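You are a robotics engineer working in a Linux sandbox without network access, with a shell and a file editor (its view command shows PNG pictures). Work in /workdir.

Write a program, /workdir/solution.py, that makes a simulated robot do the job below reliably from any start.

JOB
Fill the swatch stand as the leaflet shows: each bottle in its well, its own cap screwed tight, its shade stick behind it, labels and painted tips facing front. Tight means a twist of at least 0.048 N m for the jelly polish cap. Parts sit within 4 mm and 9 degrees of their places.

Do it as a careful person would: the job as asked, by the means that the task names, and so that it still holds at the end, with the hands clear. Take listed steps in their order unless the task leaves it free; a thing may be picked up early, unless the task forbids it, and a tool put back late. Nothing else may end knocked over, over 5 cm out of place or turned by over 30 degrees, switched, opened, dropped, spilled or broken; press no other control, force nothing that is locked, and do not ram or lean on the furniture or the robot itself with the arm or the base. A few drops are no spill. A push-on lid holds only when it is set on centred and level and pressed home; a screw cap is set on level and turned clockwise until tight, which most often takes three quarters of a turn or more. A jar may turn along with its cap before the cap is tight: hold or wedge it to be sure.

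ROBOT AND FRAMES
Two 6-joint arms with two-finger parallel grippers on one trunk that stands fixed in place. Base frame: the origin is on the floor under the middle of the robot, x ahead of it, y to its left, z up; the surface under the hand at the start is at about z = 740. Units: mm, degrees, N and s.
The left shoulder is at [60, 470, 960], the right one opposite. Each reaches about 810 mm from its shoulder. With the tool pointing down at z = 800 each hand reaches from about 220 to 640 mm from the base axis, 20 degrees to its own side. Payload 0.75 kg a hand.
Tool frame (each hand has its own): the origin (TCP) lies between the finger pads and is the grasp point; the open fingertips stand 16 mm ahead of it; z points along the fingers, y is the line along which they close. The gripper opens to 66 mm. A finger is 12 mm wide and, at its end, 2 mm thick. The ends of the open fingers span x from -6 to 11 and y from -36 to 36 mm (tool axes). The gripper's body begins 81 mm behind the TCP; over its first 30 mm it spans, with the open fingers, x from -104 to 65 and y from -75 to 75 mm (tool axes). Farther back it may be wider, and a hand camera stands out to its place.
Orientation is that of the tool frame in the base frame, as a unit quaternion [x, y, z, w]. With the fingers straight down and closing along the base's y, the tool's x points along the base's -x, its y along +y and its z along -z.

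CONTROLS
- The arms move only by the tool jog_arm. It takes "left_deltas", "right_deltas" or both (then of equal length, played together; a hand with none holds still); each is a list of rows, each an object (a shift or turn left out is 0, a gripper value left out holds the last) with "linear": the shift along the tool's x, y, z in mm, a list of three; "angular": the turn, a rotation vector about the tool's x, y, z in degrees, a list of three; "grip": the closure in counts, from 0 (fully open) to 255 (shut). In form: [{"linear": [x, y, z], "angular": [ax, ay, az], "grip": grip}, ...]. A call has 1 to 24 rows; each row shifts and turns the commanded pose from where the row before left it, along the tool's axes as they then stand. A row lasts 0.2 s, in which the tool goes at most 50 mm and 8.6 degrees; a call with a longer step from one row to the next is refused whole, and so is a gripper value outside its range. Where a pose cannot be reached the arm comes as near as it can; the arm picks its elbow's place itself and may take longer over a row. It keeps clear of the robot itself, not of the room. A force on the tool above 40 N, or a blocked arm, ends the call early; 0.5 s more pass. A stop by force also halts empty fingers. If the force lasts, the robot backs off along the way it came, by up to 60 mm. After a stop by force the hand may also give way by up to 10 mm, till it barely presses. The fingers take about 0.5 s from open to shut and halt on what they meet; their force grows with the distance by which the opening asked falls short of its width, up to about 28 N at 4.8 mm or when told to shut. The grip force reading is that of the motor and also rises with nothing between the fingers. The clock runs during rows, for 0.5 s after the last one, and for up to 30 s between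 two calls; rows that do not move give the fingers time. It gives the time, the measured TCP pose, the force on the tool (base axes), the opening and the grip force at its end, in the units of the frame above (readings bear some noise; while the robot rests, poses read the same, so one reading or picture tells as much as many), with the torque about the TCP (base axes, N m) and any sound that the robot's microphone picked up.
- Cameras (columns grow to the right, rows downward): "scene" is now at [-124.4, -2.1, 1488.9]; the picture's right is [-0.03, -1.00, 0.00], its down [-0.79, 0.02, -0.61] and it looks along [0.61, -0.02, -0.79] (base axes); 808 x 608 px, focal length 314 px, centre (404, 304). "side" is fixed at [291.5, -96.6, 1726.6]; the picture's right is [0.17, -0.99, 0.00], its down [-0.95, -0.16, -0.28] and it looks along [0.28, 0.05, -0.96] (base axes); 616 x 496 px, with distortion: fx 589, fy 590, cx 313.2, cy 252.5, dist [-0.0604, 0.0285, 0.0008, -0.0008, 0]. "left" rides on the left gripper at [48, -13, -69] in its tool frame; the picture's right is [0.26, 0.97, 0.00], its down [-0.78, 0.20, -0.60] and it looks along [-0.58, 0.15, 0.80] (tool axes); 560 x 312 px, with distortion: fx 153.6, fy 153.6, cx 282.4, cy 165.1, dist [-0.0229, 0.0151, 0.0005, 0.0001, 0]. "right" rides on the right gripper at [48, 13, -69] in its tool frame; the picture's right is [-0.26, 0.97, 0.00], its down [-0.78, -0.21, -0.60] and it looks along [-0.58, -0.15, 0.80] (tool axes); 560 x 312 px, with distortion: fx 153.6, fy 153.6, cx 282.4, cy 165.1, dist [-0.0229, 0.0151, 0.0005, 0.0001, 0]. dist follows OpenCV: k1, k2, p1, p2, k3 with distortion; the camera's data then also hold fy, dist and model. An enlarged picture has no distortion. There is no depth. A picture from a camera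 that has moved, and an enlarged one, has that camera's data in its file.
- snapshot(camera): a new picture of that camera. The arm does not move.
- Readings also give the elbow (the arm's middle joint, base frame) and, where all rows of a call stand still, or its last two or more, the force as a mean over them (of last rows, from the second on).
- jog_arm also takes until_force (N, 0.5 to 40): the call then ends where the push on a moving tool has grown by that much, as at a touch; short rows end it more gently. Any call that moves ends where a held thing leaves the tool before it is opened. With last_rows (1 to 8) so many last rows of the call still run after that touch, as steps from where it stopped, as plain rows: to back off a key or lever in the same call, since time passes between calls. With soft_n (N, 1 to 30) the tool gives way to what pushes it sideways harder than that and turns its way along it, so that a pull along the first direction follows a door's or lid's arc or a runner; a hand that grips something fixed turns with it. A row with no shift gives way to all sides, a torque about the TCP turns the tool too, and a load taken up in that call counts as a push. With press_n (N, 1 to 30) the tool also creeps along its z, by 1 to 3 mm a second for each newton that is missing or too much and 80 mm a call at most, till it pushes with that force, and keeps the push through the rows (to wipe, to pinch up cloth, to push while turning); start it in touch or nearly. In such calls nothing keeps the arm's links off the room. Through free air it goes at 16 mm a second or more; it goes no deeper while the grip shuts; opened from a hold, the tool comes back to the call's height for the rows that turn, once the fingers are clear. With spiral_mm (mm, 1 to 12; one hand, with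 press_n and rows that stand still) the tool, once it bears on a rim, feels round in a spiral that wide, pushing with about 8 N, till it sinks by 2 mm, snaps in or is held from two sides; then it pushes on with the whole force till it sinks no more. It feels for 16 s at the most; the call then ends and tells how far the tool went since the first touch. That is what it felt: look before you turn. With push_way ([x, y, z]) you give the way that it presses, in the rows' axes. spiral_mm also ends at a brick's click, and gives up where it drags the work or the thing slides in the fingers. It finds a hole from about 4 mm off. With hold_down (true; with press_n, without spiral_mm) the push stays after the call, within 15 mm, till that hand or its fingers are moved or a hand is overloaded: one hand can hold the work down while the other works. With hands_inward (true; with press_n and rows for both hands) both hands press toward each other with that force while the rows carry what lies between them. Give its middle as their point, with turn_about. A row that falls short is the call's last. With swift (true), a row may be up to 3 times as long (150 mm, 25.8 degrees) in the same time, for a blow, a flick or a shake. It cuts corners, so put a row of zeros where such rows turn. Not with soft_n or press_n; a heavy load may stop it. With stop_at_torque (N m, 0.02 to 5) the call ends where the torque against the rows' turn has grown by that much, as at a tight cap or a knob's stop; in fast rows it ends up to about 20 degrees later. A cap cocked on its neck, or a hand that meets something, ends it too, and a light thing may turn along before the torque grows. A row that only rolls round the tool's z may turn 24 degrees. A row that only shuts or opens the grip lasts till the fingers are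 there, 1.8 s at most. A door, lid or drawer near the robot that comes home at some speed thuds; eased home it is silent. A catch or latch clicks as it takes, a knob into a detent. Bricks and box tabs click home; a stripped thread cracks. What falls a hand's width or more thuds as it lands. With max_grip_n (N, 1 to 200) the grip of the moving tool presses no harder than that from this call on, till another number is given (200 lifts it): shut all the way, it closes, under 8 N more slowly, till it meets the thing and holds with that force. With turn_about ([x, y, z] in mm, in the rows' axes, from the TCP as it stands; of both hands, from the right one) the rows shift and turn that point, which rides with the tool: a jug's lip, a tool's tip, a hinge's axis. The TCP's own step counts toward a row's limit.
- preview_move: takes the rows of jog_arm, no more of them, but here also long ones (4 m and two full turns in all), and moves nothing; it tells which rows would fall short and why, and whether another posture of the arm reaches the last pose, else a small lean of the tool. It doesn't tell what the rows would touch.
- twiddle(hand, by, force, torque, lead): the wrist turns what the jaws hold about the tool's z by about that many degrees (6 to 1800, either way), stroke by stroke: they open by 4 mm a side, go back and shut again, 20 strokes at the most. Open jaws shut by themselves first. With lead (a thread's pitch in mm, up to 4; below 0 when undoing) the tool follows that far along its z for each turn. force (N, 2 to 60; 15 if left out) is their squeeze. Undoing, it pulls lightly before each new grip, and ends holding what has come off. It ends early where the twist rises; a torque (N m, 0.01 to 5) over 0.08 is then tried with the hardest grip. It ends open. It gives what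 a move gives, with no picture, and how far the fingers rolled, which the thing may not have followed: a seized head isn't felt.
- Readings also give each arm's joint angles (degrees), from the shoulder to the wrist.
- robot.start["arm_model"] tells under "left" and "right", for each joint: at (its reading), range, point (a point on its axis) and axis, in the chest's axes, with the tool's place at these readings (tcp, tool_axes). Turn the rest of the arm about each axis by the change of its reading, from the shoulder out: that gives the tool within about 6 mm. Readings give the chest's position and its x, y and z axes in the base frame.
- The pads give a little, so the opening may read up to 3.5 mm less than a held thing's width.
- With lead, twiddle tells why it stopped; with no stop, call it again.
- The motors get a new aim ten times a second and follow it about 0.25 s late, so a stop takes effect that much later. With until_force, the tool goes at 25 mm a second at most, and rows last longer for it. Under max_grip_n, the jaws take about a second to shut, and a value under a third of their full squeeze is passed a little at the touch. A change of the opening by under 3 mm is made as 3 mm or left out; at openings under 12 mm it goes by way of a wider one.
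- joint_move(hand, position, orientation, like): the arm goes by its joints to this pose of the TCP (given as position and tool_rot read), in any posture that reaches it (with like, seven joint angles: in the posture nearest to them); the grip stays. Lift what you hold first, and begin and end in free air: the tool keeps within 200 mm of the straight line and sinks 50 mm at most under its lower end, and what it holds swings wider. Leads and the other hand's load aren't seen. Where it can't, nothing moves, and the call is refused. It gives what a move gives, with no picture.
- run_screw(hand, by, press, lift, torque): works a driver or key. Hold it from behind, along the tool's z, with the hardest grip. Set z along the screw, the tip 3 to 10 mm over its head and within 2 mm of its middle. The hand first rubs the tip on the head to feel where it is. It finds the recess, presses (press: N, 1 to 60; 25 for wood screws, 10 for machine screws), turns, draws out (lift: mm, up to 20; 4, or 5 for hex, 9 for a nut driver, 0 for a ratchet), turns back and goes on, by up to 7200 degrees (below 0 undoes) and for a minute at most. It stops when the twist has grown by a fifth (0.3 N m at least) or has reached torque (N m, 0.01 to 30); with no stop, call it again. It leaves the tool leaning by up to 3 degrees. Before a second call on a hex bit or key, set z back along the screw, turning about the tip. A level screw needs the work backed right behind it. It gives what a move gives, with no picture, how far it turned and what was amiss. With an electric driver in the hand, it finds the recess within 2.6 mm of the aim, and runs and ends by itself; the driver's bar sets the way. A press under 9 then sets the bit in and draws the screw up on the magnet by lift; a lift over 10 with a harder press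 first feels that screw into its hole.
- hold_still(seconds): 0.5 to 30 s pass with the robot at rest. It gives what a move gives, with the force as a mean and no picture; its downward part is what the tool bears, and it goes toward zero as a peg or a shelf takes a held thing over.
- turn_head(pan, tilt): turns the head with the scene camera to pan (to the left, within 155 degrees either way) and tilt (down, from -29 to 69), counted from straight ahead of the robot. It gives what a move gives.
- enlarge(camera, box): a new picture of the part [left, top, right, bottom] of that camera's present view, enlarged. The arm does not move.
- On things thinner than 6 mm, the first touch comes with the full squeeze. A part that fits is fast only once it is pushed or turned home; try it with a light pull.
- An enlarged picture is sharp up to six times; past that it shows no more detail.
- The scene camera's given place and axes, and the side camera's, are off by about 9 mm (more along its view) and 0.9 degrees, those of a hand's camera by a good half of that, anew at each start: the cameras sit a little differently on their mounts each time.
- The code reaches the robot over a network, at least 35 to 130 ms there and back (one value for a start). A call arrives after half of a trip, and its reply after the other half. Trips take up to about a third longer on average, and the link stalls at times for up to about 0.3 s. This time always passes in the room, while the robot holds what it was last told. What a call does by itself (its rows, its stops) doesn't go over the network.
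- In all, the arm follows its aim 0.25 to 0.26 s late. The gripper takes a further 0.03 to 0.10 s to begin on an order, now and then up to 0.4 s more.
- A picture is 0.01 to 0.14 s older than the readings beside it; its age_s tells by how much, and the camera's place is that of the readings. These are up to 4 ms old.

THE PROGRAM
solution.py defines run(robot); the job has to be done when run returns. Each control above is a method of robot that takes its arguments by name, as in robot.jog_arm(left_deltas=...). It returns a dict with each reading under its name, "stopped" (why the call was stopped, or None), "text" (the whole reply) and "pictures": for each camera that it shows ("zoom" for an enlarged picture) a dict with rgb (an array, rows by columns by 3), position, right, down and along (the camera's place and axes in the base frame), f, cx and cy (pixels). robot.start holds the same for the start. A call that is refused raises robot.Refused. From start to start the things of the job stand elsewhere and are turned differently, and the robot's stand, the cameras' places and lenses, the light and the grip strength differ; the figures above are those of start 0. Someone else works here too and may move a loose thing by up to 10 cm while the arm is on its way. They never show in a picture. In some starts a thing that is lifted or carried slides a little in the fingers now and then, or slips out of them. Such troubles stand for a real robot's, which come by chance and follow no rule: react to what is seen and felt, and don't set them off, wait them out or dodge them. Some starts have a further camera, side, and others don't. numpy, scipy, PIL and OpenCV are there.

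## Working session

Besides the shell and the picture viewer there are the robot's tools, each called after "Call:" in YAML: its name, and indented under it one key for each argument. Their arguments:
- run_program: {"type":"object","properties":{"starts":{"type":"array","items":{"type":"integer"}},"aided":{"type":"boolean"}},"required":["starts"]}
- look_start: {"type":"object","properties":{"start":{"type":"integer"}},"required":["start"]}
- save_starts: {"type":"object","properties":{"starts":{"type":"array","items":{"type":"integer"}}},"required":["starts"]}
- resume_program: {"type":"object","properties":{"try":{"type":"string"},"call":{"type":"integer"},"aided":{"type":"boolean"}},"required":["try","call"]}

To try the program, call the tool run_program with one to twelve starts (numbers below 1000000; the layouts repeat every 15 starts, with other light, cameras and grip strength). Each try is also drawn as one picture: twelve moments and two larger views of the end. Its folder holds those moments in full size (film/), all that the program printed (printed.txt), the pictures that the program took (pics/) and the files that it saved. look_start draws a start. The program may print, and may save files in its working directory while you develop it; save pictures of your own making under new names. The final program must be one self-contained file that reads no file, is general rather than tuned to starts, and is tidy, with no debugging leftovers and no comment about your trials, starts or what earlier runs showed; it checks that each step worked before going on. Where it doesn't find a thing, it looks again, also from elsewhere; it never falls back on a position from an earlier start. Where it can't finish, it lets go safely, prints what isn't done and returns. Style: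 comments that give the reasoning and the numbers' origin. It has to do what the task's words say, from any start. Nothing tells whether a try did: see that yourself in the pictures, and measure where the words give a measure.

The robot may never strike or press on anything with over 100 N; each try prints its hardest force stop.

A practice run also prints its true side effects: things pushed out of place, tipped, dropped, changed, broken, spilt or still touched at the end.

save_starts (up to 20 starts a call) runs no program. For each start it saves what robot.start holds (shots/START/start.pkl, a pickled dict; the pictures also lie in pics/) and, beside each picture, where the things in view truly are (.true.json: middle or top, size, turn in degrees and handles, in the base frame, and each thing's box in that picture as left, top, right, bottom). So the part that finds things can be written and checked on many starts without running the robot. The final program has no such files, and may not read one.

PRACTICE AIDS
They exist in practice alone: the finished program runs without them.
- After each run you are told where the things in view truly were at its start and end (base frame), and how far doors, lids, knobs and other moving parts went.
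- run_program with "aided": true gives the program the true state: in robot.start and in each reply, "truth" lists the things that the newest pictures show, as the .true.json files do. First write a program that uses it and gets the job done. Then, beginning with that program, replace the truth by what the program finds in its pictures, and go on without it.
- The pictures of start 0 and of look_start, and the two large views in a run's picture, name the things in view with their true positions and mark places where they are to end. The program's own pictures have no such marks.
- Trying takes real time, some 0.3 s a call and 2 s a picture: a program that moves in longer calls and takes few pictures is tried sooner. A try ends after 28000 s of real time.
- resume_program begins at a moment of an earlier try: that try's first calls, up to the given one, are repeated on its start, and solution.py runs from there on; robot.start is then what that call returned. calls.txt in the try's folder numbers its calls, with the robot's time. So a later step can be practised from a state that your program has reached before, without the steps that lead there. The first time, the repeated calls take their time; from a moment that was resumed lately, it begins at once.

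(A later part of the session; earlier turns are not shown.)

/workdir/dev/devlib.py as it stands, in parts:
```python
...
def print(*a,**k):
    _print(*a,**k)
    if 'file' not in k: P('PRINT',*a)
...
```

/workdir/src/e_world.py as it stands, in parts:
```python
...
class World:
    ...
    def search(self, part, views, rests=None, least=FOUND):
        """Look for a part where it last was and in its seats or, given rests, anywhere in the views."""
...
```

```bash
cd /workdir; cat runs/020_start131/out.txt | cut -c1-260 | head -70
```

```text
same [ 0.11 -0.31 -1.19  0.92  0.75 -0.84] [ 0.5 -1.5  9.7 -0.6 -0.3  0.4]
same [ 0.11 -0.31 -0.69  0.62  0.35 -0.64] [ 0.  -1.3  6.5 -0.4 -0.2  0. ]
same [ 0.01 -0.31 -0.19  0.52  0.35 -0.44] [-0.9  0.1  4.1 -0.2  0.1  0.1]
same [ 0.01 -0.31 -0.99  0.82  0.35 -0.84] [ 0.6 -2.1  9.4 -0.6 -0.3  0.1]
same [ 0.01 -0.31 -0.49  0.62  0.25 -0.54] [ 0.2 -1.2  6.3 -0.4 -0.2  0. ]
same [-0.09 -0.31 -0.79  0.62  0.25 -0.74] [ 1.1 -0.7  7.8 -0.6 -0.3  0.1]
shift [-0.09 -0.11 -1.29  0.82  0.35 -0.94] [ 2.3 -1.5  8.7 -0.6 -0.3  0.2]
shift [-0.07 -0.14 -0.62  0.59  0.15 -0.59] [ 1.2 -0.5  5.4 -0.4 -0.1  0. ]
shift [-0.05 -0.18 -1.16  0.76  0.35 -0.84] [ 1.7 -1.7  8.  -0.6 -0.3  0.1]
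shift [-0.03 -0.21 -1.29  0.94  0.46 -0.99] [ 2.1 -1.9  9.4 -0.7 -0.3  0.1]
shift [-0.01 -0.24 -0.63  0.61  0.36 -0.54] [ 0.4 -0.4  5.5 -0.3 -0.1  0.4]
shift [ 0.01 -0.28 -0.27  0.28  0.06 -0.09] [-0.3 -0.6  4.7 -0.5 -0.2 -0. ]
shift [ 0.03 -0.31 -0.2   0.35  0.17 -0.14] [-0.6 -0.3  5.  -0.5 -0.2  0.1]
shift [ 0.05 -0.35 -0.54  0.53  0.17 -0.49] [-0.  -1.4  7.  -0.5 -0.2 -0. ]
shift [ 0.07 -0.38 -0.67  0.6   0.37 -0.54] [ 0.1 -1.5  8.3 -0.6 -0.3  0.1]
shift [ 0.09 -0.32 -1.01  0.77  0.37 -0.79] [ 0.6 -2.2  9.  -0.6 -0.3  0.1]
down [ 0.01  1.48 -0.42  0.41  0.15 -0.24] [  0.   -0.3 -13.2   0.7   0.9   0.1]
down [ 0.01  1.31 -0.49  0.52  0.22 -0.41] [  0.   -0.3 -12.1   0.7   0.9   0.1]
down [ 0.01  1.24 -0.57  0.54  0.19 -0.47] [  0.1  -0.3 -10.9   0.7   0.8   0.2]
down [ 0.01  1.17 -0.64  0.55  0.26 -0.54] [ 0.2 -0.4 -9.8  0.6  0.8  0.1]
down [ 0.01  1.1  -0.61  0.57  0.24 -0.61] [ 0.  -0.4 -8.6  0.6  0.7  0.2]
down [ 0.01  1.03 -0.58  0.48  0.31 -0.48] [-0.2 -0.1 -8.3  0.5  0.7  0.1]
down [ 0.01  0.96 -0.55  0.6   0.38 -0.45] [-0.3  0.  -7.3  0.5  0.6  0.1]
down [ 0.01  0.89 -0.62  0.72  0.45 -0.62] [-0.3 -0.1 -6.2  0.5  0.6  0.1]
down [ 0.01  0.81 -0.69  0.73  0.41 -0.69] [-0.2 -0.3 -5.   0.4  0.6  0.2]
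down [ 0.01  0.74 -0.75  0.65  0.38 -0.65] [ 0.2 -0.6 -3.6  0.2  0.5  0.3]
down [ 0.01  0.67 -0.82  0.67  0.35 -0.72] [ 0.3 -1.  -2.6  0.1  0.5  0.1]
down [ 0.01  0.6  -0.89  0.78  0.42 -0.79] [ 0.4 -0.9 -1.6  0.   0.5  0.2]
down [ 0.01  0.52 -0.95  0.8   0.39 -0.76] [ 0.5 -1.1 -0.6 -0.   0.3  0.3]
down [ 0.01  0.45 -0.82  0.72  0.35 -0.53] [ 0.5 -0.8 -0.1 -0.1  0.2  0.4]
down [ 0.01  0.37 -0.48  0.43  0.22 -0.4 ] [ 0.  -0.4 -1.5  0.   0.2  0.2]
down [ 0.01  0.3  -0.44  0.55  0.29 -0.56] [-0.1 -0.3 -0.6  0.   0.3  0.2]
down [ 0.01  0.22 -0.5   0.67  0.25 -0.63] [ 0.  -0.3  0.4 -0.   0.2  0.3]
down [ 0.01  0.15 -0.57  0.58  0.32 -0.5 ] [ 0.2 -0.3  1.5 -0.1  0.1  0.2]
down [ 0.01  0.07 -0.63  0.7   0.28 -0.67] [ 0.3 -0.9  2.5 -0.2  0.1  0. ]
down [ 0.01 -0.01 -0.69  0.72  0.25 -0.84] [ 0.4 -0.9  3.5 -0.2  0.1  0. ]
back [ 0.01  0.09 -0.79  0.72  0.25 -0.84] [ 0.5 -0.9  3.4 -0.2  0.1  0. ]
back [-0.03  0.16 -0.91  0.77  0.24 -0.94] [ 1.2 -0.9  3.3 -0.2 -0.1  0. ]
back [-0.08  0.23 -1.04  0.73  0.23 -0.83] [ 1.9 -0.9  3.3 -0.3 -0.1  0.2]
back [-0.12  0.29 -1.06  0.78  0.23 -0.73] [ 2.2 -0.9  2.9 -0.4 -0.1  0.2]
back [-0.16  0.36 -0.89  0.53  0.22 -0.53] [ 1.9 -0.1  1.1 -0.3  0.1  0.2]
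back [-0.2   0.43 -0.92  0.59  0.21 -0.63] [ 2.3 -0.1  0.8 -0.3  0.1  0.2]
back [-0.24  0.5  -0.94  0.64  0.21 -0.62] [ 2.6  0.2 -0.3 -0.1  0.2  0.4]
back [-0.18  0.56 -0.96  0.69  0.2  -0.62] [ 2.3 -0.3 -0.8 -0.2  0.2  0.1]
back [-0.23  0.63 -0.89  0.65  0.09 -0.62] [ 2.4  0.3 -2.  -0.1  0.3  0.2]
back [-0.27  0.7  -0.91  0.7   0.08 -0.71] [ 2.4  0.5 -2.9  0.   0.3  0.2]
back [-0.21  0.76 -0.94  0.75  0.08 -0.71] [ 2.2 -0.1 -3.1  0.   0.5  0.2]
back [-0.25  0.83 -1.06  0.8   0.07 -0.81] [ 2.5 -0.1 -3.3  0.1  0.5  0.1]
back [-0.29  0.89 -1.18  0.86  0.06 -0.9 ] [ 2.9 -0.1 -3.4  0.1  0.5  0.2]
back [-0.34  0.96 -0.7   0.61  0.05 -0.6 ] [ 2.2  1.4 -6.6  0.3  0.5  0.2]
back [-0.38  1.03 -0.83  0.66  0.04 -0.69] [ 2.5  1.4 -6.8  0.4  0.6  0.3]
back [-0.32  1.09 -0.75  0.51  0.03 -0.49] [ 2.2  1.1 -7.5  0.3  0.6  0.2]
clock: 80.5
left_position: [562.1, 71.1, 920.3]
left_tool_rot: [0.0, 0.885, 0.003, 0.465]
left_force: [2.4, -3.0, -0.1]
left_wrist_torque: [0.02, 0.01, 0.03]
left_gripper_width: 66.0
left_grip_force: 0.0
left_joint angles: [49.8, 41.9, 0.0, 69.6, -62.1, 45.8, 86.7]
left_elbow: [218.0, 283.1, 1144.1]
right_position: [300.8, -398.4, 999.3]
right_tool_rot: [0.002, 1.0, 0.004, 0.0]
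right_force: [0.3, -0.1, -0.6]
right_wrist_torque: [0.02, -0.02, 0.0]
right_gripper_width: 66.0
right_grip_force: 0.1
right_joint angles: [16.2, -19.2, 0.0, 121.5, 0.5, 77.6, 16.3]
right_elbow: [18.9, -482.0, 1262.9]
left joints allow a turn about the tool's z of: [260.0, -80.0]
```

```bash
cd /workdir/runs; for k in 120 128 123; do echo == $k; awk '/TAKE cap 01/{f=1} /TAKE stick/{exit} f' 016_start$k/out.txt | grep -E '^(TIGHTEN|PUT|PRINT| strokes| plan.*final|  twist|  see|   !!)' | sed -e 's/ d \[[^]]*\]//' -e 's/  */ /g' | awk '/^ twist/{printf "%s(%s,%s,%s) ", $2,$(NF-2),$(NF-1),$NF; t=1; next} {if(t){print ""; t=0}; print}' | cut -c1-150 | head -62; done
```

```text
== 120
 see 98 #408 kit 0.44 0.6 0.95 at [ -59.3 -283.8 4.8 -1.5 -1. 0.1] TRUE-est [-1.1 3.8 0.9] y-90.0 t0
 see 99 #411 kit 0.53 2.0 0.87 at [ -58.8 -282.7 4.9 -1.4 -1. 0.6] TRUE-est [-1.6 2.8 0.8] y-90.0 t0
 see 100 #420 kit 0.58 2.2 0.89 at [ -58.9 -282.6 5.5 -1.9 -0.8 0.5] TRUE-est [-1.4 2.6 0.2] y-90.0 t0
PUT cap 01 Snow {'regrip': False} #429 clock 600 real 592 cpu 33
 plan right tilt 47 res 17 [ 0. 115. 20. 0. 0. -30.] final cpu 0.0
 see 113 #482 kit 0.86 0.8 0.97 at [ 0.8 115.7 21.9 -0.6 0. -40. ] TRUE-est [-0.2 -0.7 -0.2] y-129.0 t0
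TIGHTEN cap 01 Snow #483 clock 662 real 675 cpu 35
 strokes left tilt 28 (np.int64(20), 120)
 see 114 #489 kit 0.80 2.7 0.92 at [ 0.9 115.4 22.2 -0.2 -0.2 -39. ] TRUE-est [-0.4 -0.4 -0.5] y-129.0 t0
 see 115 #494 kit 0.75 1.0 0.84 at [ 1.1 115.4 21.9 -0.6 -0.4 -39. ] TRUE-est [-0.5 -0.4 -0.2] y-129.0 t0
0.021(2.2,116.,38.8]) 0.038(2.,115.,38.8]) 0.042(1.3,114.1,39.3]) 0.181(1.1,113.9,38.4]) 0.197(0.9,113.3,37.3]) 
 see 116 #550 kit 0.71 1.9 0.77 at [ 0.5 116.6 17.5 -1.9 0.3 -40. ] TRUE-est [-0.9 -1.6 0.2] y58.0 t0
 see 117 #555 kit 0.43 2.3 1.00 at [ -9.9 -238.4 5.4 -0.8 -1.1 -1.1] TRUE-est [-0.5 3.5 0.3] y-90.0 t0
 see 118 #560 kit 0.45 1.6 0.97 at [ -10.2 -237.8 6. -0.6 -0.8 -1.1] TRUE-est [-0.3 2.9 -0.3] y-90.0 t0
 see 119 #568 kit 0.78 1.5 0.98 at [ -10.1 -237.3 6.2 -0.7 -0.7 -1.1] TRUE-est [-0.3 2.4 -0.5] y-90.0 t0
PUT cap 02 Coral {'regrip': False} #577 clock 828 real 896 cpu 36
 plan right tilt 35 res 22 [ 0. 69. 20. 0. 0. -60.] final cpu 0.0
 see 135 #639 kit 0.81 0.2 0.81 at [ 0.8 69.6 21.9 -0.4 -0. -79.6] TRUE-est [-0.3 -0.6 -0.2] y-169.0 t0
TIGHTEN cap 02 Coral #640 clock 899 real 989 cpu 39
 strokes left tilt 36 (np.int64(10), 100)
 see 136 #645 kit 0.79 2.4 0.78 at [ 0.6 69.4 22.1 -0.5 -0. -79.1] TRUE-est [-0.1 -0.4 -0.4] y-169.0 t0
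 see 137 #650 kit 0.67 1.5 0.64 at [ 0.8 69.5 21.9 -0. -0.2 -79. ] TRUE-est [-0.3 -0.5 -0.2] y-169.0 t0
0.046(1.6,69.7,41.6]) 0.004(1.7,69.3,38.3]) -0.013(1.6,68.7,37.8]) 0.134(1.4,68.9,37.3]) 0.161(1.5,67.7,37.6]) 
 see 138 #698 kit 0.61 0.7 0.76 at [ 0.8 69.4 18.1 -0.5 -0.6 -78.8] TRUE-est [-0.2 -0.4 -0.4] y31.0 t0
 see 139 #704 kit 0.80 2.0 1.00 at [ -60.1 -190.4 5.6 -0.3 0.4 3.2] TRUE-est [-0.4 0.4 0.1] y-90.0 t0
 see 140 #708 kit 0.88 1.5 1.00 at [ -60.1 -190.1 5.6 -0.2 0.5 3.4] TRUE-est [-0.4 0.1 0.1] y-90.0 t0
 see 141 #717 kit 0.88 1.8 0.95 at [ -60. -190. 5.6 -0.1 0.5 3.5] TRUE-est [-0.4 -0. 0.1] y-90.0 t0
PUT cap 03 Ice {'regrip': False} #721 clock 1056 real 1190 cpu 40
 plan right tilt 27 res 21 [ 0. 23. 20. 0. 0. -60.] final cpu 0.0
 !! 771 jog_arm None ['right hand out of reach, approached as far as the arm can: row 5 (row 5: joint 2 at its end (1 is at the shoulder); short by 5.
 see 154 #772 kit 0.75 1.0 0.75 at [ 2.9 23.5 21.2 -1.5 -0.4 -79.7] TRUE-est [-2.2 -0.5 0.5] y-172.0 t0
TIGHTEN cap 03 Ice #773 clock 1113 real 1264 cpu 42
 strokes right tilt 36 (np.int64(100), 110)
 see 155 #776 kit 0.83 1.4 0.68 at [ 2.9 23.5 21.2 -1.5 -0.4 -79.7] TRUE-est [-2.2 -1.5 0.5] y-165.0 t0
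PRINT Trying again, since cap 03 Ice is not where it was thought to be.
PRINT Trying again, since there is no way to bring cap 03 Ice to its place.
 see 162 #797 kit 0.71 1.1 0.44 at [ 16. 20.3 8.2 99.1 -13.3 0.2] TRUE-est [-19.7 2.2 17.8] y-165.0 t0
 see 163 #808 kit 0.70 0.8 0.45 at [ 16.2 20.1 8.2 98.9 -14.7 0.2] TRUE-est [-20. 2.6 17.8] y-165.0 t0
 see 164 #818 kit 0.72 0.9 0.51 at [ 15.9 18.7 8.2 97.7 -21.5 0.2] TRUE-est [-19.6 4.2 17.8] y-165.0 t0
PRINT Trying again, since the fingers shut to 9 mm on cap 03 Ice, not to 16.
PRINT Trying again, since cap 03 Ice is not in sight.
PRINT Trying again, since cap 03 Ice is not in sight.
PRINT Trying again, since cap 03 Ice is not in sight.
== 128
 see 101 #432 kit 0.48 1.9 0.90 at [ -59.5 -282.4 5.2 -1.2 -0.5 -0.3] TRUE-est [-0.9 2.4 0.5] y-90.0 t0
 see 102 #438 kit 0.57 1.1 0.84 at [ -59.9 -281.7 5.7 -0.7 -0.2 -0.3] TRUE-est [-0.5 1.7 -0. ] y-90.0 t0
 see 103 #448 kit 0.67 0.4 0.82 at [ -59.9 -281.6 5.9 -1.1 -0.1 -0.3] TRUE-est [-0.6 1.6 -0.2] y-90.0 t0
PUT cap 01 Snow {'regrip': False} #451 clock 676 real 644 cpu 33
 plan right tilt 46 res 18 [ 0. 115. 20. 0. 0. -30.] final cpu 0.0
 see 114 #492 kit 0.85 0.5 0.96 at [ 0.9 115.7 21.8 -0.4 -0.1 -39.8] TRUE-est [ 0.6 0.3 -0.1] y-129.0 t0
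TIGHTEN cap 01 Snow #493 clock 730 real 718 cpu 35
 strokes left tilt 28 (np.int64(20), 120)
 see 115 #498 kit 0.77 1.2 0.88 at [ 0.8 115.3 22.1 0. 0. -39.1] TRUE-est [ 0.7 0.7 -0.4] y-129.0 t0
 see 116 #503 kit 0.79 0.9 0.81 at [ 0.9 115.4 22. -0.3 0.1 -39.1] TRUE-est [ 0.7 0.6 -0.3] y-129.0 t0
-0.011(115.7,40.,]) -0.015(2.2,115.7,37.3]) 0.007(2.1,115.6,36.6]) 0.132(1.7,115.,36.8]) 0.171(1.6,113.5,36.7]) 
 see 117 #560 kit 0.69 2.4 0.88 at [ 0.3 115.8 17.6 -0.7 0.2 -39. ] TRUE-est [ 0.2 -1.8 0.1] y61.0 t0
 see 118 #565 kit 0.89 1.4 1.00 at [ -10. -235.6 6. 0. 0.3 -1.1] TRUE-est [-0.5 0.6 -0.3] y-90.0 t0
 see 119 #570 kit 0.80 0.5 1.00 at [ -10.2 -235.8 6.3 -0. 0.4 -1.1] TRUE-est [-0.3 0.8 -0.6] y-90.0 t0
 see 120 #572 kit 0.80 1.2 0.99 at [ -10.2 -235.8 6.3 -0.1 0.4 -1.1] TRUE-est [-0.3 0.8 -0.6] y-90.0 t0
PUT cap 02 Coral {'regrip': False} #575 clock 887 real 938 cpu 36
 plan right tilt 35 res 19 [ 0. 69. 20. 0. 0. -45.] final cpu 0.0
 see 128 #608 kit 0.80 0.6 0.78 at [ 1.4 69.2 21.8 -1.8 -0.1 -64.8] TRUE-est [-0.7 -0.2 -0.1] y-154.0 t0
TIGHTEN cap 02 Coral #609 clock 932 real 991 cpu 38
 strokes left tilt 36 (np.int64(10), 100)
 see 129 #614 kit 0.77 1.0 0.83 at [ 1. 69.2 22. -1.5 -0.4 -64.2] TRUE-est [-0.4 -0.2 -0.3] y-154.0 t0
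 see 130 #619 kit 0.80 0.8 0.61 at [ 1.1 69.2 21.9 -1.2 -0.5 -64.2] TRUE-est [-0.5 -0.2 -0.2] y-154.0 t0
0.003(2.3,68.9,38.5]) -0.022(2.2,68.4,39.3]) -0.021(2.4,69.7,35.2]) 0.169(2.,67.6,36.5]) 0.163(1.8,68.4,36.3]) 
 see 131 #671 kit 0.72 1.4 0.82 at [ 0.3 68.9 17.3 -0.6 -0.5 -63.8] TRUE-est [-0.8 0.1 0.4] y44.0 t0
 see 132 #676 kit 0.82 1.4 1.00 at [ -59.9 -189.8 5.5 -0.6 0.1 2.3] TRUE-est [-0.5 -0.2 0.2] y-90.0 t0
 see 133 #680 kit 0.86 0.7 1.00 at [ -59.8 -189.6 5.5 -0.4 -0. 2.3] TRUE-est [-0.7 -0.4 0.2] y-90.0 t0
 see 134 #682 kit 0.86 0.5 0.93 at [ -59.8 -189.5 5.5 -0.1 -0.1 2.3] TRUE-est [-0.7 -0.5 0.2] y-90.0 t0
PUT cap 03 Ice {'regrip': False} #685 clock 1093 real 1198 cpu 39
 plan right tilt 28 res 24 [ 0. 23. 20. 0. 0. -30.] final cpu 0.0
 see 146 #732 kit 0.79 0.6 0.78 at [ 1.7 23.7 22. -1.9 -0.1 -59. ] TRUE-est [-1.1 -0.7 -0.3] y-151.0 t0
TIGHTEN cap 03 Ice #733 clock 1150 real 1264 cpu 41
 strokes right tilt 36 (np.int64(90), 100)
 see 147 #736 kit 0.83 1.2 0.85 at [ 1.5 23.2 21.6 -0.1 -0.3 -58.9] TRUE-est [-1. -0.2 0.1] y-151.0 t0
 see 148 #740 kit 0.80 0.6 0.83 at [ 1.5 23.1 21.5 -0. -0.3 -59. ] TRUE-est [-1. -0. 0.2] y-151.0 t0
0.003(3.1,23.6,38.5]) 0.015(3.1,22.6,37.5]) 0.001(23.4,37.,]) 0.257(4.4,23.2,38.6]) 0.227(2.8,23.5,38.1]) 
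 see 149 #795 kit 0.85 0.2 0.71 at [ 1.5 23.1 18. -0. -0.3 -59. ] TRUE-est [-1. -0. -0.3] y59.0 t0
PRINT Trying again, since cap 03 Ice is not where it was thought to be.
TIGHTEN cap 03 Ice #806 clock 1293 real 1471 cpu 54
 strokes right tilt 36 (np.int64(90), 100)
 see 153 #810 kit 0.87 1.2 0.92 at [ 0.9 23.1 17.8 -0. 0.1 -58.7] TRUE-est [-0.4 -0.1 -0.1] y59.0 t0
 see 154 #815 kit 0.82 1.3 0.86 at [ 0.9 23.1 17.8 -0. 0.1 -58.7] TRUE-est [-0.4 -0.1 -0.1] y59.0 t0
PRINT Trying again, since cap 03 Ice is not where it was thought to be.
TIGHTEN cap 03 Ice #825 clock 1332 real 1507 cpu 66
 strokes right tilt 36 (np.int64(90), 100)
 see 158 #829 kit 0.84 1.4 0.90 at [ 0.8 23.5 17.9 -0.1 0.3 -58.4] TRUE-est [-0.3 -0.6 -0.2] y59.0 t0
 see 159 #832 kit 0.79 1.2 0.89 at [ 0.9 23.6 17.9 0.3 0.3 -58.4] TRUE-est [-0.5 -0.6 -0.2] y59.0 t0
0.189(2.6,23.5,37.8]) 0.186(2.1,23.7,37.1]) 
 see 160 #860 kit 0.86 1.1 0.67 at [ 0.9 23.6 18. 0.3 0.3 -58.4] TRUE-est [-1.5 -1.6 -0.3] y58.0 t0
PRINT Trying again, since cap 03 Ice is not where it was thought to be.
TIGHTEN cap 03 Ice #870 clock 1429 real 1629 cpu 76
 strokes right tilt 36 (np.int64(90), 100)
 see 164 #874 kit 0.85 0.7 0.93 at [ 0.6 22.4 17.8 0.1 -0.2 -57.7] TRUE-est [-1.1 -0.4 -0.1] y58.0 t0
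 see 165 #879 kit 0.82 1.0 0.92 at [ 0.7 22.3 17.8 0.3 -0.2 -57.7] TRUE-est [-1.2 -0.3 -0.1] y58.0 t0
0.185(2.,23.2,37.6]) 0.225(2.4,23.3,36.9]) 
 see 166 #906 kit 0.86 0.5 0.53 at [ 0.7 22.3 18. 0.3 -0.2 -57.7] TRUE-est [-1.2 0.7 -0.3] y58.0 t0
PRINT Trying again, since cap 03 Ice is not where it was thought to be.
PRINT Trying again, since there is no way to bring cap 03 Ice to its place.
PRINT Trying again, since there is no way to bring cap 03 Ice to its place.
 see 176 #933 kit 0.76 3.4 0.90 at [ 14.8 -338.1 -25.7 -99.9 -3.5 -2.4] TRUE-est [-2. -0.7 2.8] y90.0 t91
 see 177 #941 kit 0.84 2.3 0.87 at [ 14.9 -337.9 -26.3 -99.9 -3.3 -2.5] TRUE-est [-2.1 -1. 3.4] y90.0 t91
 see 178 #948 kit 0.82 2.1 0.81 at [ 15.4 -337.8 -26.5 -99.9 -3.3 -2.3] TRUE-est [-2.7 -1.1 3.6] y90.0 t91
PUT cap 04 Blush {'regrip': False} #954 clock 1605 real 1827 cpu 115
== 123
 see 100 #464 kit 0.72 2.5 0.66 at [ -59.9 -280.3 5.3 -1.2 0. -0.4] TRUE-est [-0.5 0.3 0.4] y-90.0 t0
 see 101 #467 kit 0.78 0.8 0.84 at [ -60.3 -279.9 5.4 0.2 -0.5 -0.4] TRUE-est [-0.2 -0.1 0.3] y-90.0 t0
 see 102 #470 kit 0.84 0.6 0.78 at [ -60.4 -279.9 5.4 -0. -0.5 -0.4] TRUE-est [-0.1 -0.1 0.3] y-90.0 t0
PUT cap 01 Snow {'regrip': False} #473 clock 670 real 650 cpu 32
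 plan right tilt 59 res 4 [ 0. 115. 20. 0. 0. -30.] final cpu 0.0
 see 121 #567 kit 0.76 0.4 0.92 at [ 0.9 115.5 21.8 0.1 0. -31.7] TRUE-est [ 1.6 0.5 -0.1] y-119.0 t0
TIGHTEN cap 01 Snow #568 clock 780 real 822 cpu 35
 strokes left tilt 36 (np.int64(10), 100)
 see 122 #574 kit 0.84 2.0 0.79 at [ -0.1 115. 21.1 -0.7 -0.1 -31.5] TRUE-est [2.6 1. 0.6] y-119.0 t0
 see 123 #579 kit 0.86 1.5 0.91 at [ 0.3 115.3 21.5 -0.1 -0. -31.5] TRUE-est [2.2 0.7 0.2] y-119.0 t0
0.040(3.9,116.9,38.9]) -0.023(118.1,39.,]) 0.026(4.,117.7,37.2]) 0.028(3.9,117.9,36.3]) 0.055(3.8,119.,36.2]) 0.050(3.8,119.4,35.5]) 0.024(3.8,118.9,3
 see 124 #675 kit 0.77 2.4 0.92 at [ 0.5 116. 17.7 -0.2 0.1 -31.9] TRUE-est [ 1. -1.1 0. ] y62.0 t0
 see 125 #681 kit 0.74 1.7 1.00 at [ -10.2 -234.8 5.4 -0.2 0.4 6.7] TRUE-est [-0.2 -0.2 0.3] y-90.0 t0
 see 126 #684 kit 0.73 0.9 1.00 at [ -10.3 -234.1 5.3 -0.1 0.6 7.3] TRUE-est [-0.2 -1. 0.4] y-90.0 t0
 see 127 #691 kit 0.75 1.2 0.95 at [ -10.2 -233.5 5.5 -0. 0.8 7.4] TRUE-est [-0.3 -1.6 0.2] y-90.0 t0
PUT cap 02 Coral {'regrip': False} #695 clock 1038 real 1204 cpu 38
 plan right tilt 37 res 6 [ 0. 69. 20. 0. 0. -45.] final cpu 0.0
 !! 718 jog_arm None ['right hand out of reach, approached as far as the arm can: row 7 (row 7: joint 2 at its end (1 is at the shoulder); short by 6.
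PRINT Trying again, since cap 02 Coral does not show in the right hand.
PUT cap 02 Coral {'regrip': False} #736 clock 1115 real 1312 cpu 51
PRINT Trying again, since there is no way to bring cap 02 Coral to its place.
PUT cap 02 Coral {'regrip': True} #743 clock 1130 real 1340 cpu 62
PRINT Trying again, since there is no way to bring cap 02 Coral to its place.
PUT cap 02 Coral {'regrip': False} #750 clock 1145 real 1365 cpu 72
PRINT Trying again, since there is no way to bring cap 02 Coral to its place.
PUT cap 02 Coral {'regrip': True} #756 clock 1158 real 1391 cpu 84
PRINT Trying again, since there is no way to bring cap 02 Coral to its place.
PUT cap 02 Coral {'regrip': False} #762 clock 1172 real 1420 cpu 97
PRINT Trying again, since there is no way to bring cap 02 Coral to its place.
 !! 769 jog_arm None ['heard: thud']
 see 152 #772 kit 0.73 1.9 1.00 at [ -60.8 -190.3 5.4 -0.8 0.7 0.8] TRUE-est [0.3 0.2 0.3] y-90.0 t0
 see 153 #783 kit 0.40 1.1 0.06 at [ -60.8 -190.3 5.4 -0.8 0.7 0.8] TRUE-est [-12.7 0.2 0.3] y-109.0 t0
PRINT Trying again, since cap 03 Ice is not where it was thought to be.
 see 157 #794 kit 0.74 1.6 0.97 at [ -60.8 -190.5 4.9 -0.9 0.3 4.4] TRUE-est [-12.6 0.5 0.8] y-109.0 t0
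 see 158 #799 kit 0.75 0.8 0.92 at [ -60.8 -190.2 4.8 -0.5 0.4 4.5] TRUE-est [-12.7 0.2 0.9] y-109.0 t0
 see 159 #807 kit 0.78 1.1 1.00 at [ -60.7 -190.2 4.9 -0.3 0.4 4.5] TRUE-est [-12.7 0.2 0.8] y-109.0 t0
PUT cap 03 Ice {'regrip': False} #811 clock 1282 real 1520 cpu 120
 plan right tilt 30 res 16 [ 0. 23. 20. 0. 0. -15.] final cpu 0.0
 see 174 #882 kit 0.76 0.9 0.72 at [ 0.5 22.6 21.5 -0.1 0. -56.2] TRUE-est [-6. -0.6 -0.8] y-170.0 t0
TIGHTEN cap 03 Ice #883 clock 1365 real 1625 cpu 122
 strokes right tilt 36 (np.int64(80), 70)
 see 175 #886 kit 0.84 0.2 0.86 at [ 0.2 22.3 21.7 -0.4 0.1 -56.3] TRUE-est [-5.7 -0.3 -1. ] y-170.0 t0
 see 176 #890 kit 0.82 1.0 0.73 at [ 0.2 22.3 21.6 0. 0. -56.3] TRUE-est [-5.7 -0.3 -0.9] y-170.0 t0
-0.015(0.9,22.7,38.4]) 0.026(1.9,22.9,40.1]) -0.027(2.2,22.3,40.7]) -0.050(1.7,22.8,39.5]) 0.002(1.1,22.6,36.9]) 0.154(1.9,23.3,37.9]) 0.119(1.3,23.3,
 see 177 #950 kit 0.84 1.0 0.45 at [ 0.2 22.3 18. 0. 0. -56.3] TRUE-est [-5.7 -0.3 -0.3] y50.0 t0
PRINT Trying again, since cap 03 Ice is not where it was thought to be.
PRINT Trying again, since there is no way to bring cap 03 Ice to its place.
PRINT Trying again, since there is no way to bring cap 03 Ice to its place.
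PRINT Trying again, since there is no way to bring cap 03 Ice to its place.
PRINT Trying again, since there is no way to bring cap 03 Ice to its place.
 see 193 #987 kit 0.85 1.9 1.00 at [ -9.2 -280.1 5.8 -0.4 -0.1 -0.9] TRUE-est [-15.3 0.1 -0.1] y-91.0 t0
 see 194 #992 kit 0.81 1.1 1.00 at [ -9. -279.9 5.7 -0.1 -0.1 -0.5] TRUE-est [-15.5 -0.1 -0. ] y-91.0 t0
 see 195 #995 kit 0.81 1.1 0.93 at [ -9. -279.8 5.7 0.1 -0.1 -0.4] TRUE-est [-15.5 -0.2 -0. ] y-91.0 t0
PUT cap 04 Blush {'regrip': False} #998 clock 1577 real 1920 cpu 176
 plan right tilt 28 res 20 [ 0. -23. 20. 0. 0. 15.] final cpu 0.0
 see 238 #1212 kit 0.73 1.8 0.69 at [ -0.5 -23.7 22.6 -0.4 0.5 -45.8] TRUE-est [-5.9 -0.3 -1.9] y-134.0 t0
TIGHTEN cap 04 Blush #1213 clock 1812 real 2181 cpu 180
 strokes right tilt 28 (np.int64(90), 100)
 see 239 #1216 kit 0.77 0.9 0.88 at [ 0.2 -24.3 22.7 -0.3 0.4 -46.4] TRUE-est [-6.7 0.3 -2. ] y-134.0 t0
 see 240 #1219 kit 0.75 0.7 0.82 at [ 0.4 -24.6 22.5 0.2 0.3 -46.4] TRUE-est [-6.9 0.5 -1.8] y-134.0 t0
0.018(1.4,-23.1,42.8]) 0.007(1.,-23.3,39.4]) 0.063(-0.9,-23.6,39.6]) 0.100(-0.8,-23.3,35.5]) 0.117(1.3,-23.6,37.8]) 
 see 241 #1270 kit 0.71 1.3 0.70 at [ 0.6 -24. 18.2 0.7 0.7 -46.2] TRUE-est [-7.1 -0. -0.5] y104.0 t0
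```

```bash
cd /workdir/runs; grep -n -E '^(TAKE|PUT) stick' 016_start120/out.txt | cut -c1-100 | head -40; n=$(grep -n -m1 'TAKE stick 01' 016_start120/out.txt | cut -d: -f1); sed -n "$n,+34p" 016_start120/out.txt | sed 's/  */ /g' | cut -c1-190
```

```text
302:TAKE stick 01 Snow  #887 clock 1320 real 1603 cpu 186
309:PUT stick 01 Snow {'regrip': False} #913 clock 1377 real 1634 cpu 187
318:TAKE stick 01 Snow  #935 clock 1406 real 1671 cpu 188
321:TAKE stick 01 Snow  #941 clock 1425 real 1682 cpu 188
328:PUT stick 01 Snow {'regrip': False} #961 clock 1448 real 1700 cpu 189
362:PUT stick 01 Snow {'regrip': False} #1064 clock 1560 real 1893 cpu 210
398:PUT stick 01 Snow {'regrip': True} #1166 clock 1679 real 2074 cpu 234
409:TAKE stick 01 Snow  #1198 clock 1743 real 2157 cpu 256
415:TAKE stick 01 Snow  #1213 clock 1766 real 2194 cpu 277
421:TAKE stick 01 Snow  #1227 clock 1789 real 2235 cpu 301
427:TAKE stick 02 Coral  #1241 clock 1815 real 2269 cpu 320
434:PUT stick 02 Coral {'regrip': False} #1259 clock 1858 real 2291 cpu 320
472:PUT stick 02 Coral {'regrip': False} #1387 clock 1988 real 2515 cpu 343
511:PUT stick 02 Coral {'regrip': True} #1516 clock 2139 real 2755 cpu 370
520:TAKE stick 02 Coral  #1537 clock 2191 real 2798 cpu 371
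527:PUT stick 02 Coral {'regrip': True} #1558 clock 2215 real 2819 cpu 372
536:TAKE stick 02 Coral  #1573 clock 2232 real 2843 cpu 373
543:PUT stick 02 Coral {'regrip': True} #1595 clock 2256 real 2863 cpu 373
552:TAKE stick 02 Coral  #1615 clock 2278 real 2897 cpu 374
559:PUT stick 02 Coral {'regrip': True} #1632 clock 2297 real 2914 cpu 375
565:TAKE stick 02 Coral  #1641 clock 2306 real 2926 cpu 376
572:PUT stick 02 Coral {'regrip': True} #1662 clock 2329 real 2946 cpu 376
580:TAKE stick 02 Coral  #1680 clock 2349 real 2970 cpu 377
587:PUT stick 02 Coral {'regrip': True} #1704 clock 2376 real 2990 cpu 378
593:TAKE stick 03 Ice  #1713 clock 2387 real 3005 cpu 378
600:PUT stick 03 Ice {'regrip': False} #1737 clock 2425 real 3034 cpu 379
655:PUT stick 03 Ice {'regrip': False} #1966 clock 2657 real 3373 cpu 414
671:PUT stick 03 Ice {'regrip': True} #2007 clock 2730 real 3473 cpu 434
680:TAKE stick 03 Ice  #2031 clock 2779 real 3515 cpu 435
687:PUT stick 03 Ice {'regrip': True} #2047 clock 2797 real 3530 cpu 435
693:TAKE stick 03 Ice  #2058 clock 2809 real 3545 cpu 436
700:PUT stick 03 Ice {'regrip': True} #2075 clock 2827 real 3562 cpu 436
709:TAKE stick 03 Ice  #2094 clock 2848 real 3589 cpu 437
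716:PUT stick 03 Ice {'regrip': True} #2115 clock 2871 real 3612 cpu 438
724:TAKE stick 03 Ice  #2134 clock 2887 real 3676 cpu 468
730:TAKE stick 03 Ice  #2149 clock 2920 real 3722 cpu 490
736:TAKE stick 03 Ice  #2164 clock 2945 real 3772 cpu 515
742:TAKE stick 04 Blush  #2178 clock 2972 real 3813 cpu 537
749:PUT stick 04 Blush {'regrip': False} #2195 clock 3017 real 3838 cpu 538
757:TAKE stick 04 Blush  #2215 clock 3042 real 3912 cpu 569
TAKE stick 01 Snow #887 clock 1320 real 1603 cpu 186
 plan right tilt 54 res 19 [ 84. -195. -22. -4. -0. -9.] cpu 0.2
 see 209 #890 kit 0.90 1.1 0.78 d [1. 1.4 2.6 0.3 0.9 0.2] at [ 84.3 -193.9 -21.9 -2.2 -1.2 -6.2] TRUE-est [-0.9 -0.1 -0. ] y-90.0 t4
 see 210 #897 kit 0.78 0.9 0.88 d [-1.2 2.5 -0.2 -0.8 -0.5 1.4] at [ 83.5 -194.4 -20.6 0.3 -0. -6.4] TRUE-est [ 1.7 -0.5 -1.4] y-90.0 t1
 see 211 #904 kit 0.87 1.1 0.92 d [ 0. 0.1 0. -0. 0.1 -0. ] at [ 83.5 -194.4 -20.6 0.4 -0. -6.3] TRUE-est [ 1.6 -0.6 -1.4] y-90.0 t1
 shut 9.60 24.40
 held 212 #913 kit 0.87 0.6 0.88 d [-0.3 0.7 0.3 -0.2 1.3 0.4] at [ 83.8 -193.8 12.1 0.9 0.8 -5.9] TRUE-est [ 1.9 -0.9 -2.1] y-90.0 t1
PUT stick 01 Snow {'regrip': False} #913 clock 1377 real 1634 cpu 187
 plan right tilt 40 res 15 [-44. -50. -23. -82. 57. 0.] cpu 0.2
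 held 213 #916 kit 0.75 6.6 0.93 d [ 1.5 0.8 -1.5 -0.6 4.6 -3.7] at [-47.6 -48.9 -7.5 -80.2 59.7 1.6] TRUE-est [-2.8 -4. -0.2] y54.0 t89
 held 214 #923 kit 0.77 1.8 0.95 d [-0.3 0.6 -0.4 -1.3 -1.5 -1.7] at [-46. -51.7 -19.7 -81.7 57.7 0.4] TRUE-est [-3.7 -4.2 0.5] y56.0 t90
 held 215 #925 kit 0.76 1.6 0.95 d [-0.4 0.4 -0.2 -1.5 -1.1 -0.1] at [-45.5 -52. -19.4 -81.6 57.7 0.4] TRUE-est [-4.1 -4.8 0.2] y56.0 t90
 held 216 #927 kit 0.77 2.1 0.95 d [-0.3 0.4 -0.2 -1.8 -1.5 -0.4] at [-45.9 -51.4 -15.6 -81.7 57.6 0.3] TRUE-est [-3.8 -4.4 0.5] y56.0 t90
 held 217 #930 kit 0.79 2.4 0.95 d [-0.3 0.4 -0.1 -2.1 -1.6 -0.5] at [-46.3 -52.2 -18.5 -81.5 58. 0.4] TRUE-est [-3.5 -4.8 0.3] y56.0 t90
 press [-0.1 -0.3 -0.5 -0.2 -1.4 2.2] z -23.1
 see 218 #934 kit 0.79 2.0 0.96 d [-0.6 -1.3 -0.2 -1. -1.4 2.6] at [-45.4 -52.9 -20.7 -81.2 58.3 -2.9] TRUE-est [-4.5 -5.2 -0.9] y56.0 t90
TAKE stick 01 Snow #935 clock 1406 real 1671 cpu 188
 plan left tilt 24 res 22 [-45. -53. -21. -81. 58. -3.] cpu 0.0
 see 219 #941 kit 0.72 3.1 0.95 d [-3. -2.3 1.6 1.8 -7. 7.7] at [-43.7 -59.9 -13. -82.5 55.7 -9.2] TRUE-est [-5.6 3.1 -5.4] y56.0 t90
TAKE stick 01 Snow #941 clock 1425 real 1682 cpu 188
 plan left tilt 33 res 17 [-44. -60. -13. -83. 56. -9.] cpu 0.0
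 see 220 #943 kit 0.52 1.7 0.97 d [-0.2 0.7 -0.2 -1.1 -0.1 0.7] at [-44.7 -60. -12.3 -82.4 56. -8.4] TRUE-est [-4.5 3.1 -6.5] y56.0 t90
 see 221 #950 kit 0.62 2.2 0.97 d [ 0.3 1.3 -0. 0.2 -0.1 -1.5] at [-44.5 -60.1 -13.8 -82.6 56.1 -6.2] TRUE-est [-4.7 3.1 -6.1] y56.0 t90
 see 222 #956 kit 0.59 2.4 0.95 d [ 0.2 0.6 0. 0.1 0.2 -1. ] at [-44.4 -59.9 -14.9 -82.7 56.1 -5.1] TRUE-est [-4.8 2.9 -5.6] y56.0 t90
 shut 10.20 22.10
 held 223 #961 kit 0.47 2.1 0.96 d [ 0.1 0.2 -0.6 0.7 -1.7 -1.5] at [-44.9 -59.7 11.9 -82.4 56.6 -3.9] TRUE-est [-4.4 3.4 -2.9] y56.0 t90
PUT stick 01 Snow {'regrip': False} #961 clock 1448 real 1700 cpu 189
 plan left tilt 62 res 30 [ 45. 115. -18. 0. 0. 0.] final cpu 0.0
 held 224 #965 kit 0.93 2.6 0.95 d [-0.2 -0.3 -0.1 0.3 -1.8 -2.2] at [ 43.6 113.7 16.4 0.1 0.5 0.1] TRUE-est [0.8 1.8 0.6] y-91.0 t0
 held 225 #972 kit 0.90 1.7 0.95 d [ 0. -0.6 -0.1 0.4 0.1 -1.7] at [ 44.5 115.5 1.2 0.1 -0.1 0. ] TRUE-est [ 0.9 2.6 -0.2] y-92.0 t1
 press [-0.3 -0.6 -0.4 1.4 -2.3 7.4] z 1.4
 held 226 #974 kit 0.93 1.5 0.96 d [ 0.2 0.1 -0.2 0.1 0.7 -1.5] at [ 46.3 113.4 -0.1 -0.5 0.1 -0.6] TRUE-est [0.7 1.5 0.1] y-92.0 t1
 held 227 #982 kit 0.94 1.9 0.95 d [-0.1 -0.1 -0.1 0.4 0. -2. ] at [ 46.1 114.7 3.6 -0.3 0.1 -0.5] TRUE-est [0.7 2.3 0.4] y-92.0 t1
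 held 228 #984 kit 0.93 1.4 0.96 d [-0. -0.1 -0.2 0.5 0.4 -1.3] at [ 45.2 115.3 2.6 -0.3 0. -0.7] TRUE-est [0.5 1.6 0.4] y-92.0 t1
 press [-0.1 -0.6 0.1 2. -1. 7.4] z 1.4
```

```bash
cd /workdir/runs; grep -n -E 'thud|does not show|click|crack' 016_start*/out.txt | cut -c1-140 | head -30; python - <<'E'
import re,glob
for f in sorted(glob.glob('/workdir/runs/016_start*/out.txt')):
    cur=''
    for n,l in enumerate(open(f)):
        if l.startswith(('TAKE','PUT','TIGH')): cur=l[:24]
        m=re.search(r'^  (held|see) .* d \[([^]]*)\]',l)
        if m and n<700:
            d=[float(x) for x in m.group(2).split()]
            if max(map(abs,d[:3]))>5 or max(map(abs,d[3:]))>6: print(f[-11:-8],n,cur,re.sub(' +',' ',l.strip())[:150])
E
```

```text
016_start120/out.txt:718:   !! 2116 jog_arm stopped in row 5 (right hand): the held thing left the tool; the commanded pose is now the measu
016_start120/out.txt:751:   !! 2197 jog_arm stopped in row 16 (left hand): the held thing left the tool; the commanded pose is now the measu
016_start123/out.txt:236:PRINT Trying again, since cap 02 Coral does not show in the right hand.
016_start123/out.txt:267:   !! 769 jog_arm None ['heard: thud']
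016_start123/out.txt:1035:   !! 2698 jog_arm None ['heard: thud']
120 76 TAKE bottle 04 Blush  #1 see 47 #196 kit 0.67 3.7 0.97 d [ 1.4 -0.7 -174.8 2.1 1.4 -1.3] at [-44.7 274.4 -25.3 -0.7 0.1 -64.8] TRUE-est [-1.6 -1.4 1.3] y-157.0 t0
120 277 TAKE cap 03 Ice  #793 cl see 162 #797 kit 0.71 1.1 0.44 d [ 0.1 -0. -5.3 0.6 -1.9 0. ] at [ 16. 20.3 8.2 99.1 -13.3 0.2] TRUE-est [-19.7 2.2 17.8] y-165.0 t0
120 319 TAKE stick 01 Snow  #935 see 219 #941 kit 0.72 3.1 0.95 d [-3. -2.3 1.6 1.8 -7. 7.7] at [-43.7 -59.9 -13. -82.5 55.7 -9.2] TRUE-est [-5.6 3.1 -5.4] y56.0 t90
120 513 PUT stick 02 Coral {'reg held 407 #1525 kit 0.77 2.9 0.68/0.96 d [ 5.8 -11.4 0.3 0.3 -1.7 18.2] at [-38.5 103.6 -0. -88.2 -41.6 -22. ] TRUE-est [-4.9 1.2 -3. ] y116.0 t102
120 598 TAKE stick 03 Ice  #1713 held 458 #1737 kit 0.91 1.1 0.83 d [-0. -3.6 -0.1 6.3 0.1 0.5] at [ 87.1 -280.1 9.3 -5.3 -0.3 1.5] TRUE-est [-0.9 -0.7 -1.1] y-90.0 t3
123 69 PUT bottle 03 Ice {'regr held 44 #199 kit 0.71 2.2 0.55/0.72/0.80 d [ 2.7 7.5 2.9 -3. 0.9 -2.5] at [-3.9 23.8 15.4 7.7 -2.6 2.9] TRUE-est [-0.3 0.1 -0.2] y-90.0 t1
123 222 TAKE cap 02 Coral  #676  see 125 #681 kit 0.74 1.7 1.00 d [-0.3 -0.1 5.2 -0.3 0.6 -0.5] at [ -10.2 -234.8 5.4 -0.2 0.4 6.7] TRUE-est [-0.2 -0.2 0.3] y-90.0 t0
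123 410 TAKE cap 05 Dusk  #1271  see 242 #1274 kit 0.67 1.9 1.00 d [ 0.4 1.7 -5.2 -0.6 0.5 -0.4] at [ -60.4 -235.7 5.1 -0.5 1.2 -4.6] TRUE-est [ -92.1 -166.4 -33.4] y-119.0 t90
123 510 TAKE stick 01 Snow  #156 see 303 #1571 kit 0.82 1.3 0.91 d [ 0.6 1. 6.8 1.2 -0.3 -0.9] at [ 85.3 -195.2 -23. -2.7 -0.9 -2.8] TRUE-est [-13.4 -1. 1.1] y-91.0 t4
123 517 PUT stick 01 Snow {'regr held 307 #1591 kit 0.89 2.9 0.50/0.81 d [-2.3 -5.8 0.4 -1.2 1.5 9.2] at [-41. -50.5 1.6 -90.9 40.2 -11.1] TRUE-est [ 0.9 -1.6 1. ] y64.0 t93
123 518 PUT stick 01 Snow {'regr held 308 #1594 kit 0.71 2.2 0.68/0.81 d [-2.5 -5.8 -0.4 -1.3 0.9 9.6] at [-39.6 -50.3 -7.4 -89.8 42.4 -11.5] TRUE-est [-1. -0.9 1.2] y63.0 t95
123 523 PUT stick 01 Snow {'regr see 312 #1607 kit 0.91 2.3 0.94 d [-0.3 -1.5 0. 6.8 -1.2 2.9] at [-30.1 -52.1 -20.4 -90.7 41.9 -3.2] TRUE-est [-9. 2.1 -1. ] y64.0 t90
123 530 TAKE stick 01 Snow  #160 held 316 #1630 kit 0.91 2.7 0.89 d [ 4. 8. 0.3 -0. -1.3 -15.9] at [-30.7 -49.7 -8. -89.4 41.5 17. ] TRUE-est [-9.1 0.9 0.5] y64.0 t77
123 561 TAKE stick 02 Coral  #17 held 336 #1729 kit 0.90 3.0 0.85 d [-1.7 -5.7 -0.5 11.5 -3.8 -0.1] at [ 85.3 238.4 -20.8 -7.2 -0.2 3.8] TRUE-est [-3.5 -0.3 -0.8] y-91.0 t4
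123 573 TAKE stick 02 Coral  #17 see 349 #1759 kit 1.00 3.9 0.88 d [-0.1 0.1 -5.4 2.5 -2. -0.1] at [ 82.2 236.6 -20.1 0.4 0.3 -4.6] TRUE-est [-4. 1.1 -1.9] y-91.0 t4
123 646 TAKE stick 04 Blush  #20 see 403 #2014 kit 0.00 1.5 0.88 d [ 0.1 -0.1 -8.4 -0. -0.8 -0.8] at [ 79.7 278.2 -21.5 -4. -0. -2.5] TRUE-est [-2.7 1.8 -0.4] y-91.0 t4
128 45 TAKE bottle 02 Coral  #1 see 30 #114 kit 0.77 2.3 1.00 d [ 0.1 0.3 -5.1 -2.6 -0.6 0.7] at [-68.1 169.6 -24. 0. 0.2 29.1] TRUE-est [ 0.6 -0.6 -0. ] y-61.0 t0
128 420 PUT stick 01 Snow {'regr see 233 #1315 kit 0.36 1.8 0.96 d [-1. -3. -0.4 0.3 1.7 6.2] at [-39.7 -34.6 -17.1 -90. 43.1 -5.9] TRUE-est [ 0.2 0.1 -2.9] y65.0 t90
128 610 TAKE stick 04 Blush  #17 held 353 #1792 kit 0.91 7.2 0.92 d [-1.4 2.2 0.3 -0. 7.6 -5.3] at [-41.4 127.6 6.8 -89.6 -44.4 1.6] TRUE-est [-0.3 0.6 -0.5] y116.0 t90
131 23 PUT bottle 01 Snow {'reg held 17 #63 kit 0.80 0.9 0.68/0.82 d [-1.2 5.3 -1. -1.9 -0.3 0.2] at [ -0.6 113.8 -1.6 4.8 1.2 -0.9] TRUE-est [-0.6 -0.2 -0.3] y-92.0 t2
131 95 PUT bottle 03 Ice {'regr held 61 #277 kit 0.73 0.8 0.56/0.55/0.70 d [ 0.4 8.8 -1.7 -2.3 0.5 -0.1] at [-1.7 22.1 -7. 8.7 -0.5 -1.6] TRUE-est [0.1 1.1 0.2] y-92.0 t2
131 271 TAKE cap 02 Coral  #773  held 163 #801 kit 0.54 0.7 0.48/0.57/0.30 d [-0.2 -9.4 -0.5 2.6 0.8 1.5] at [ 6. 74.2 61.3 -10.3 0.1 -75.9] TRUE-est [ 3.2 -0.2 -2.5] y-170.0 t1
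131 277 PUT cap 02 Coral {'regri held 166 #817 kit 0.27 7.3 0.57/0.53/0.52 d [-0.4 0.4 -0.1 -1.6 -1.1 -7. ] at [ -0.8 70.1 51.1 -1.1 -0.8 -60.3] TRUE-est [9.4 5. 6.6] y-155.0 t8
```

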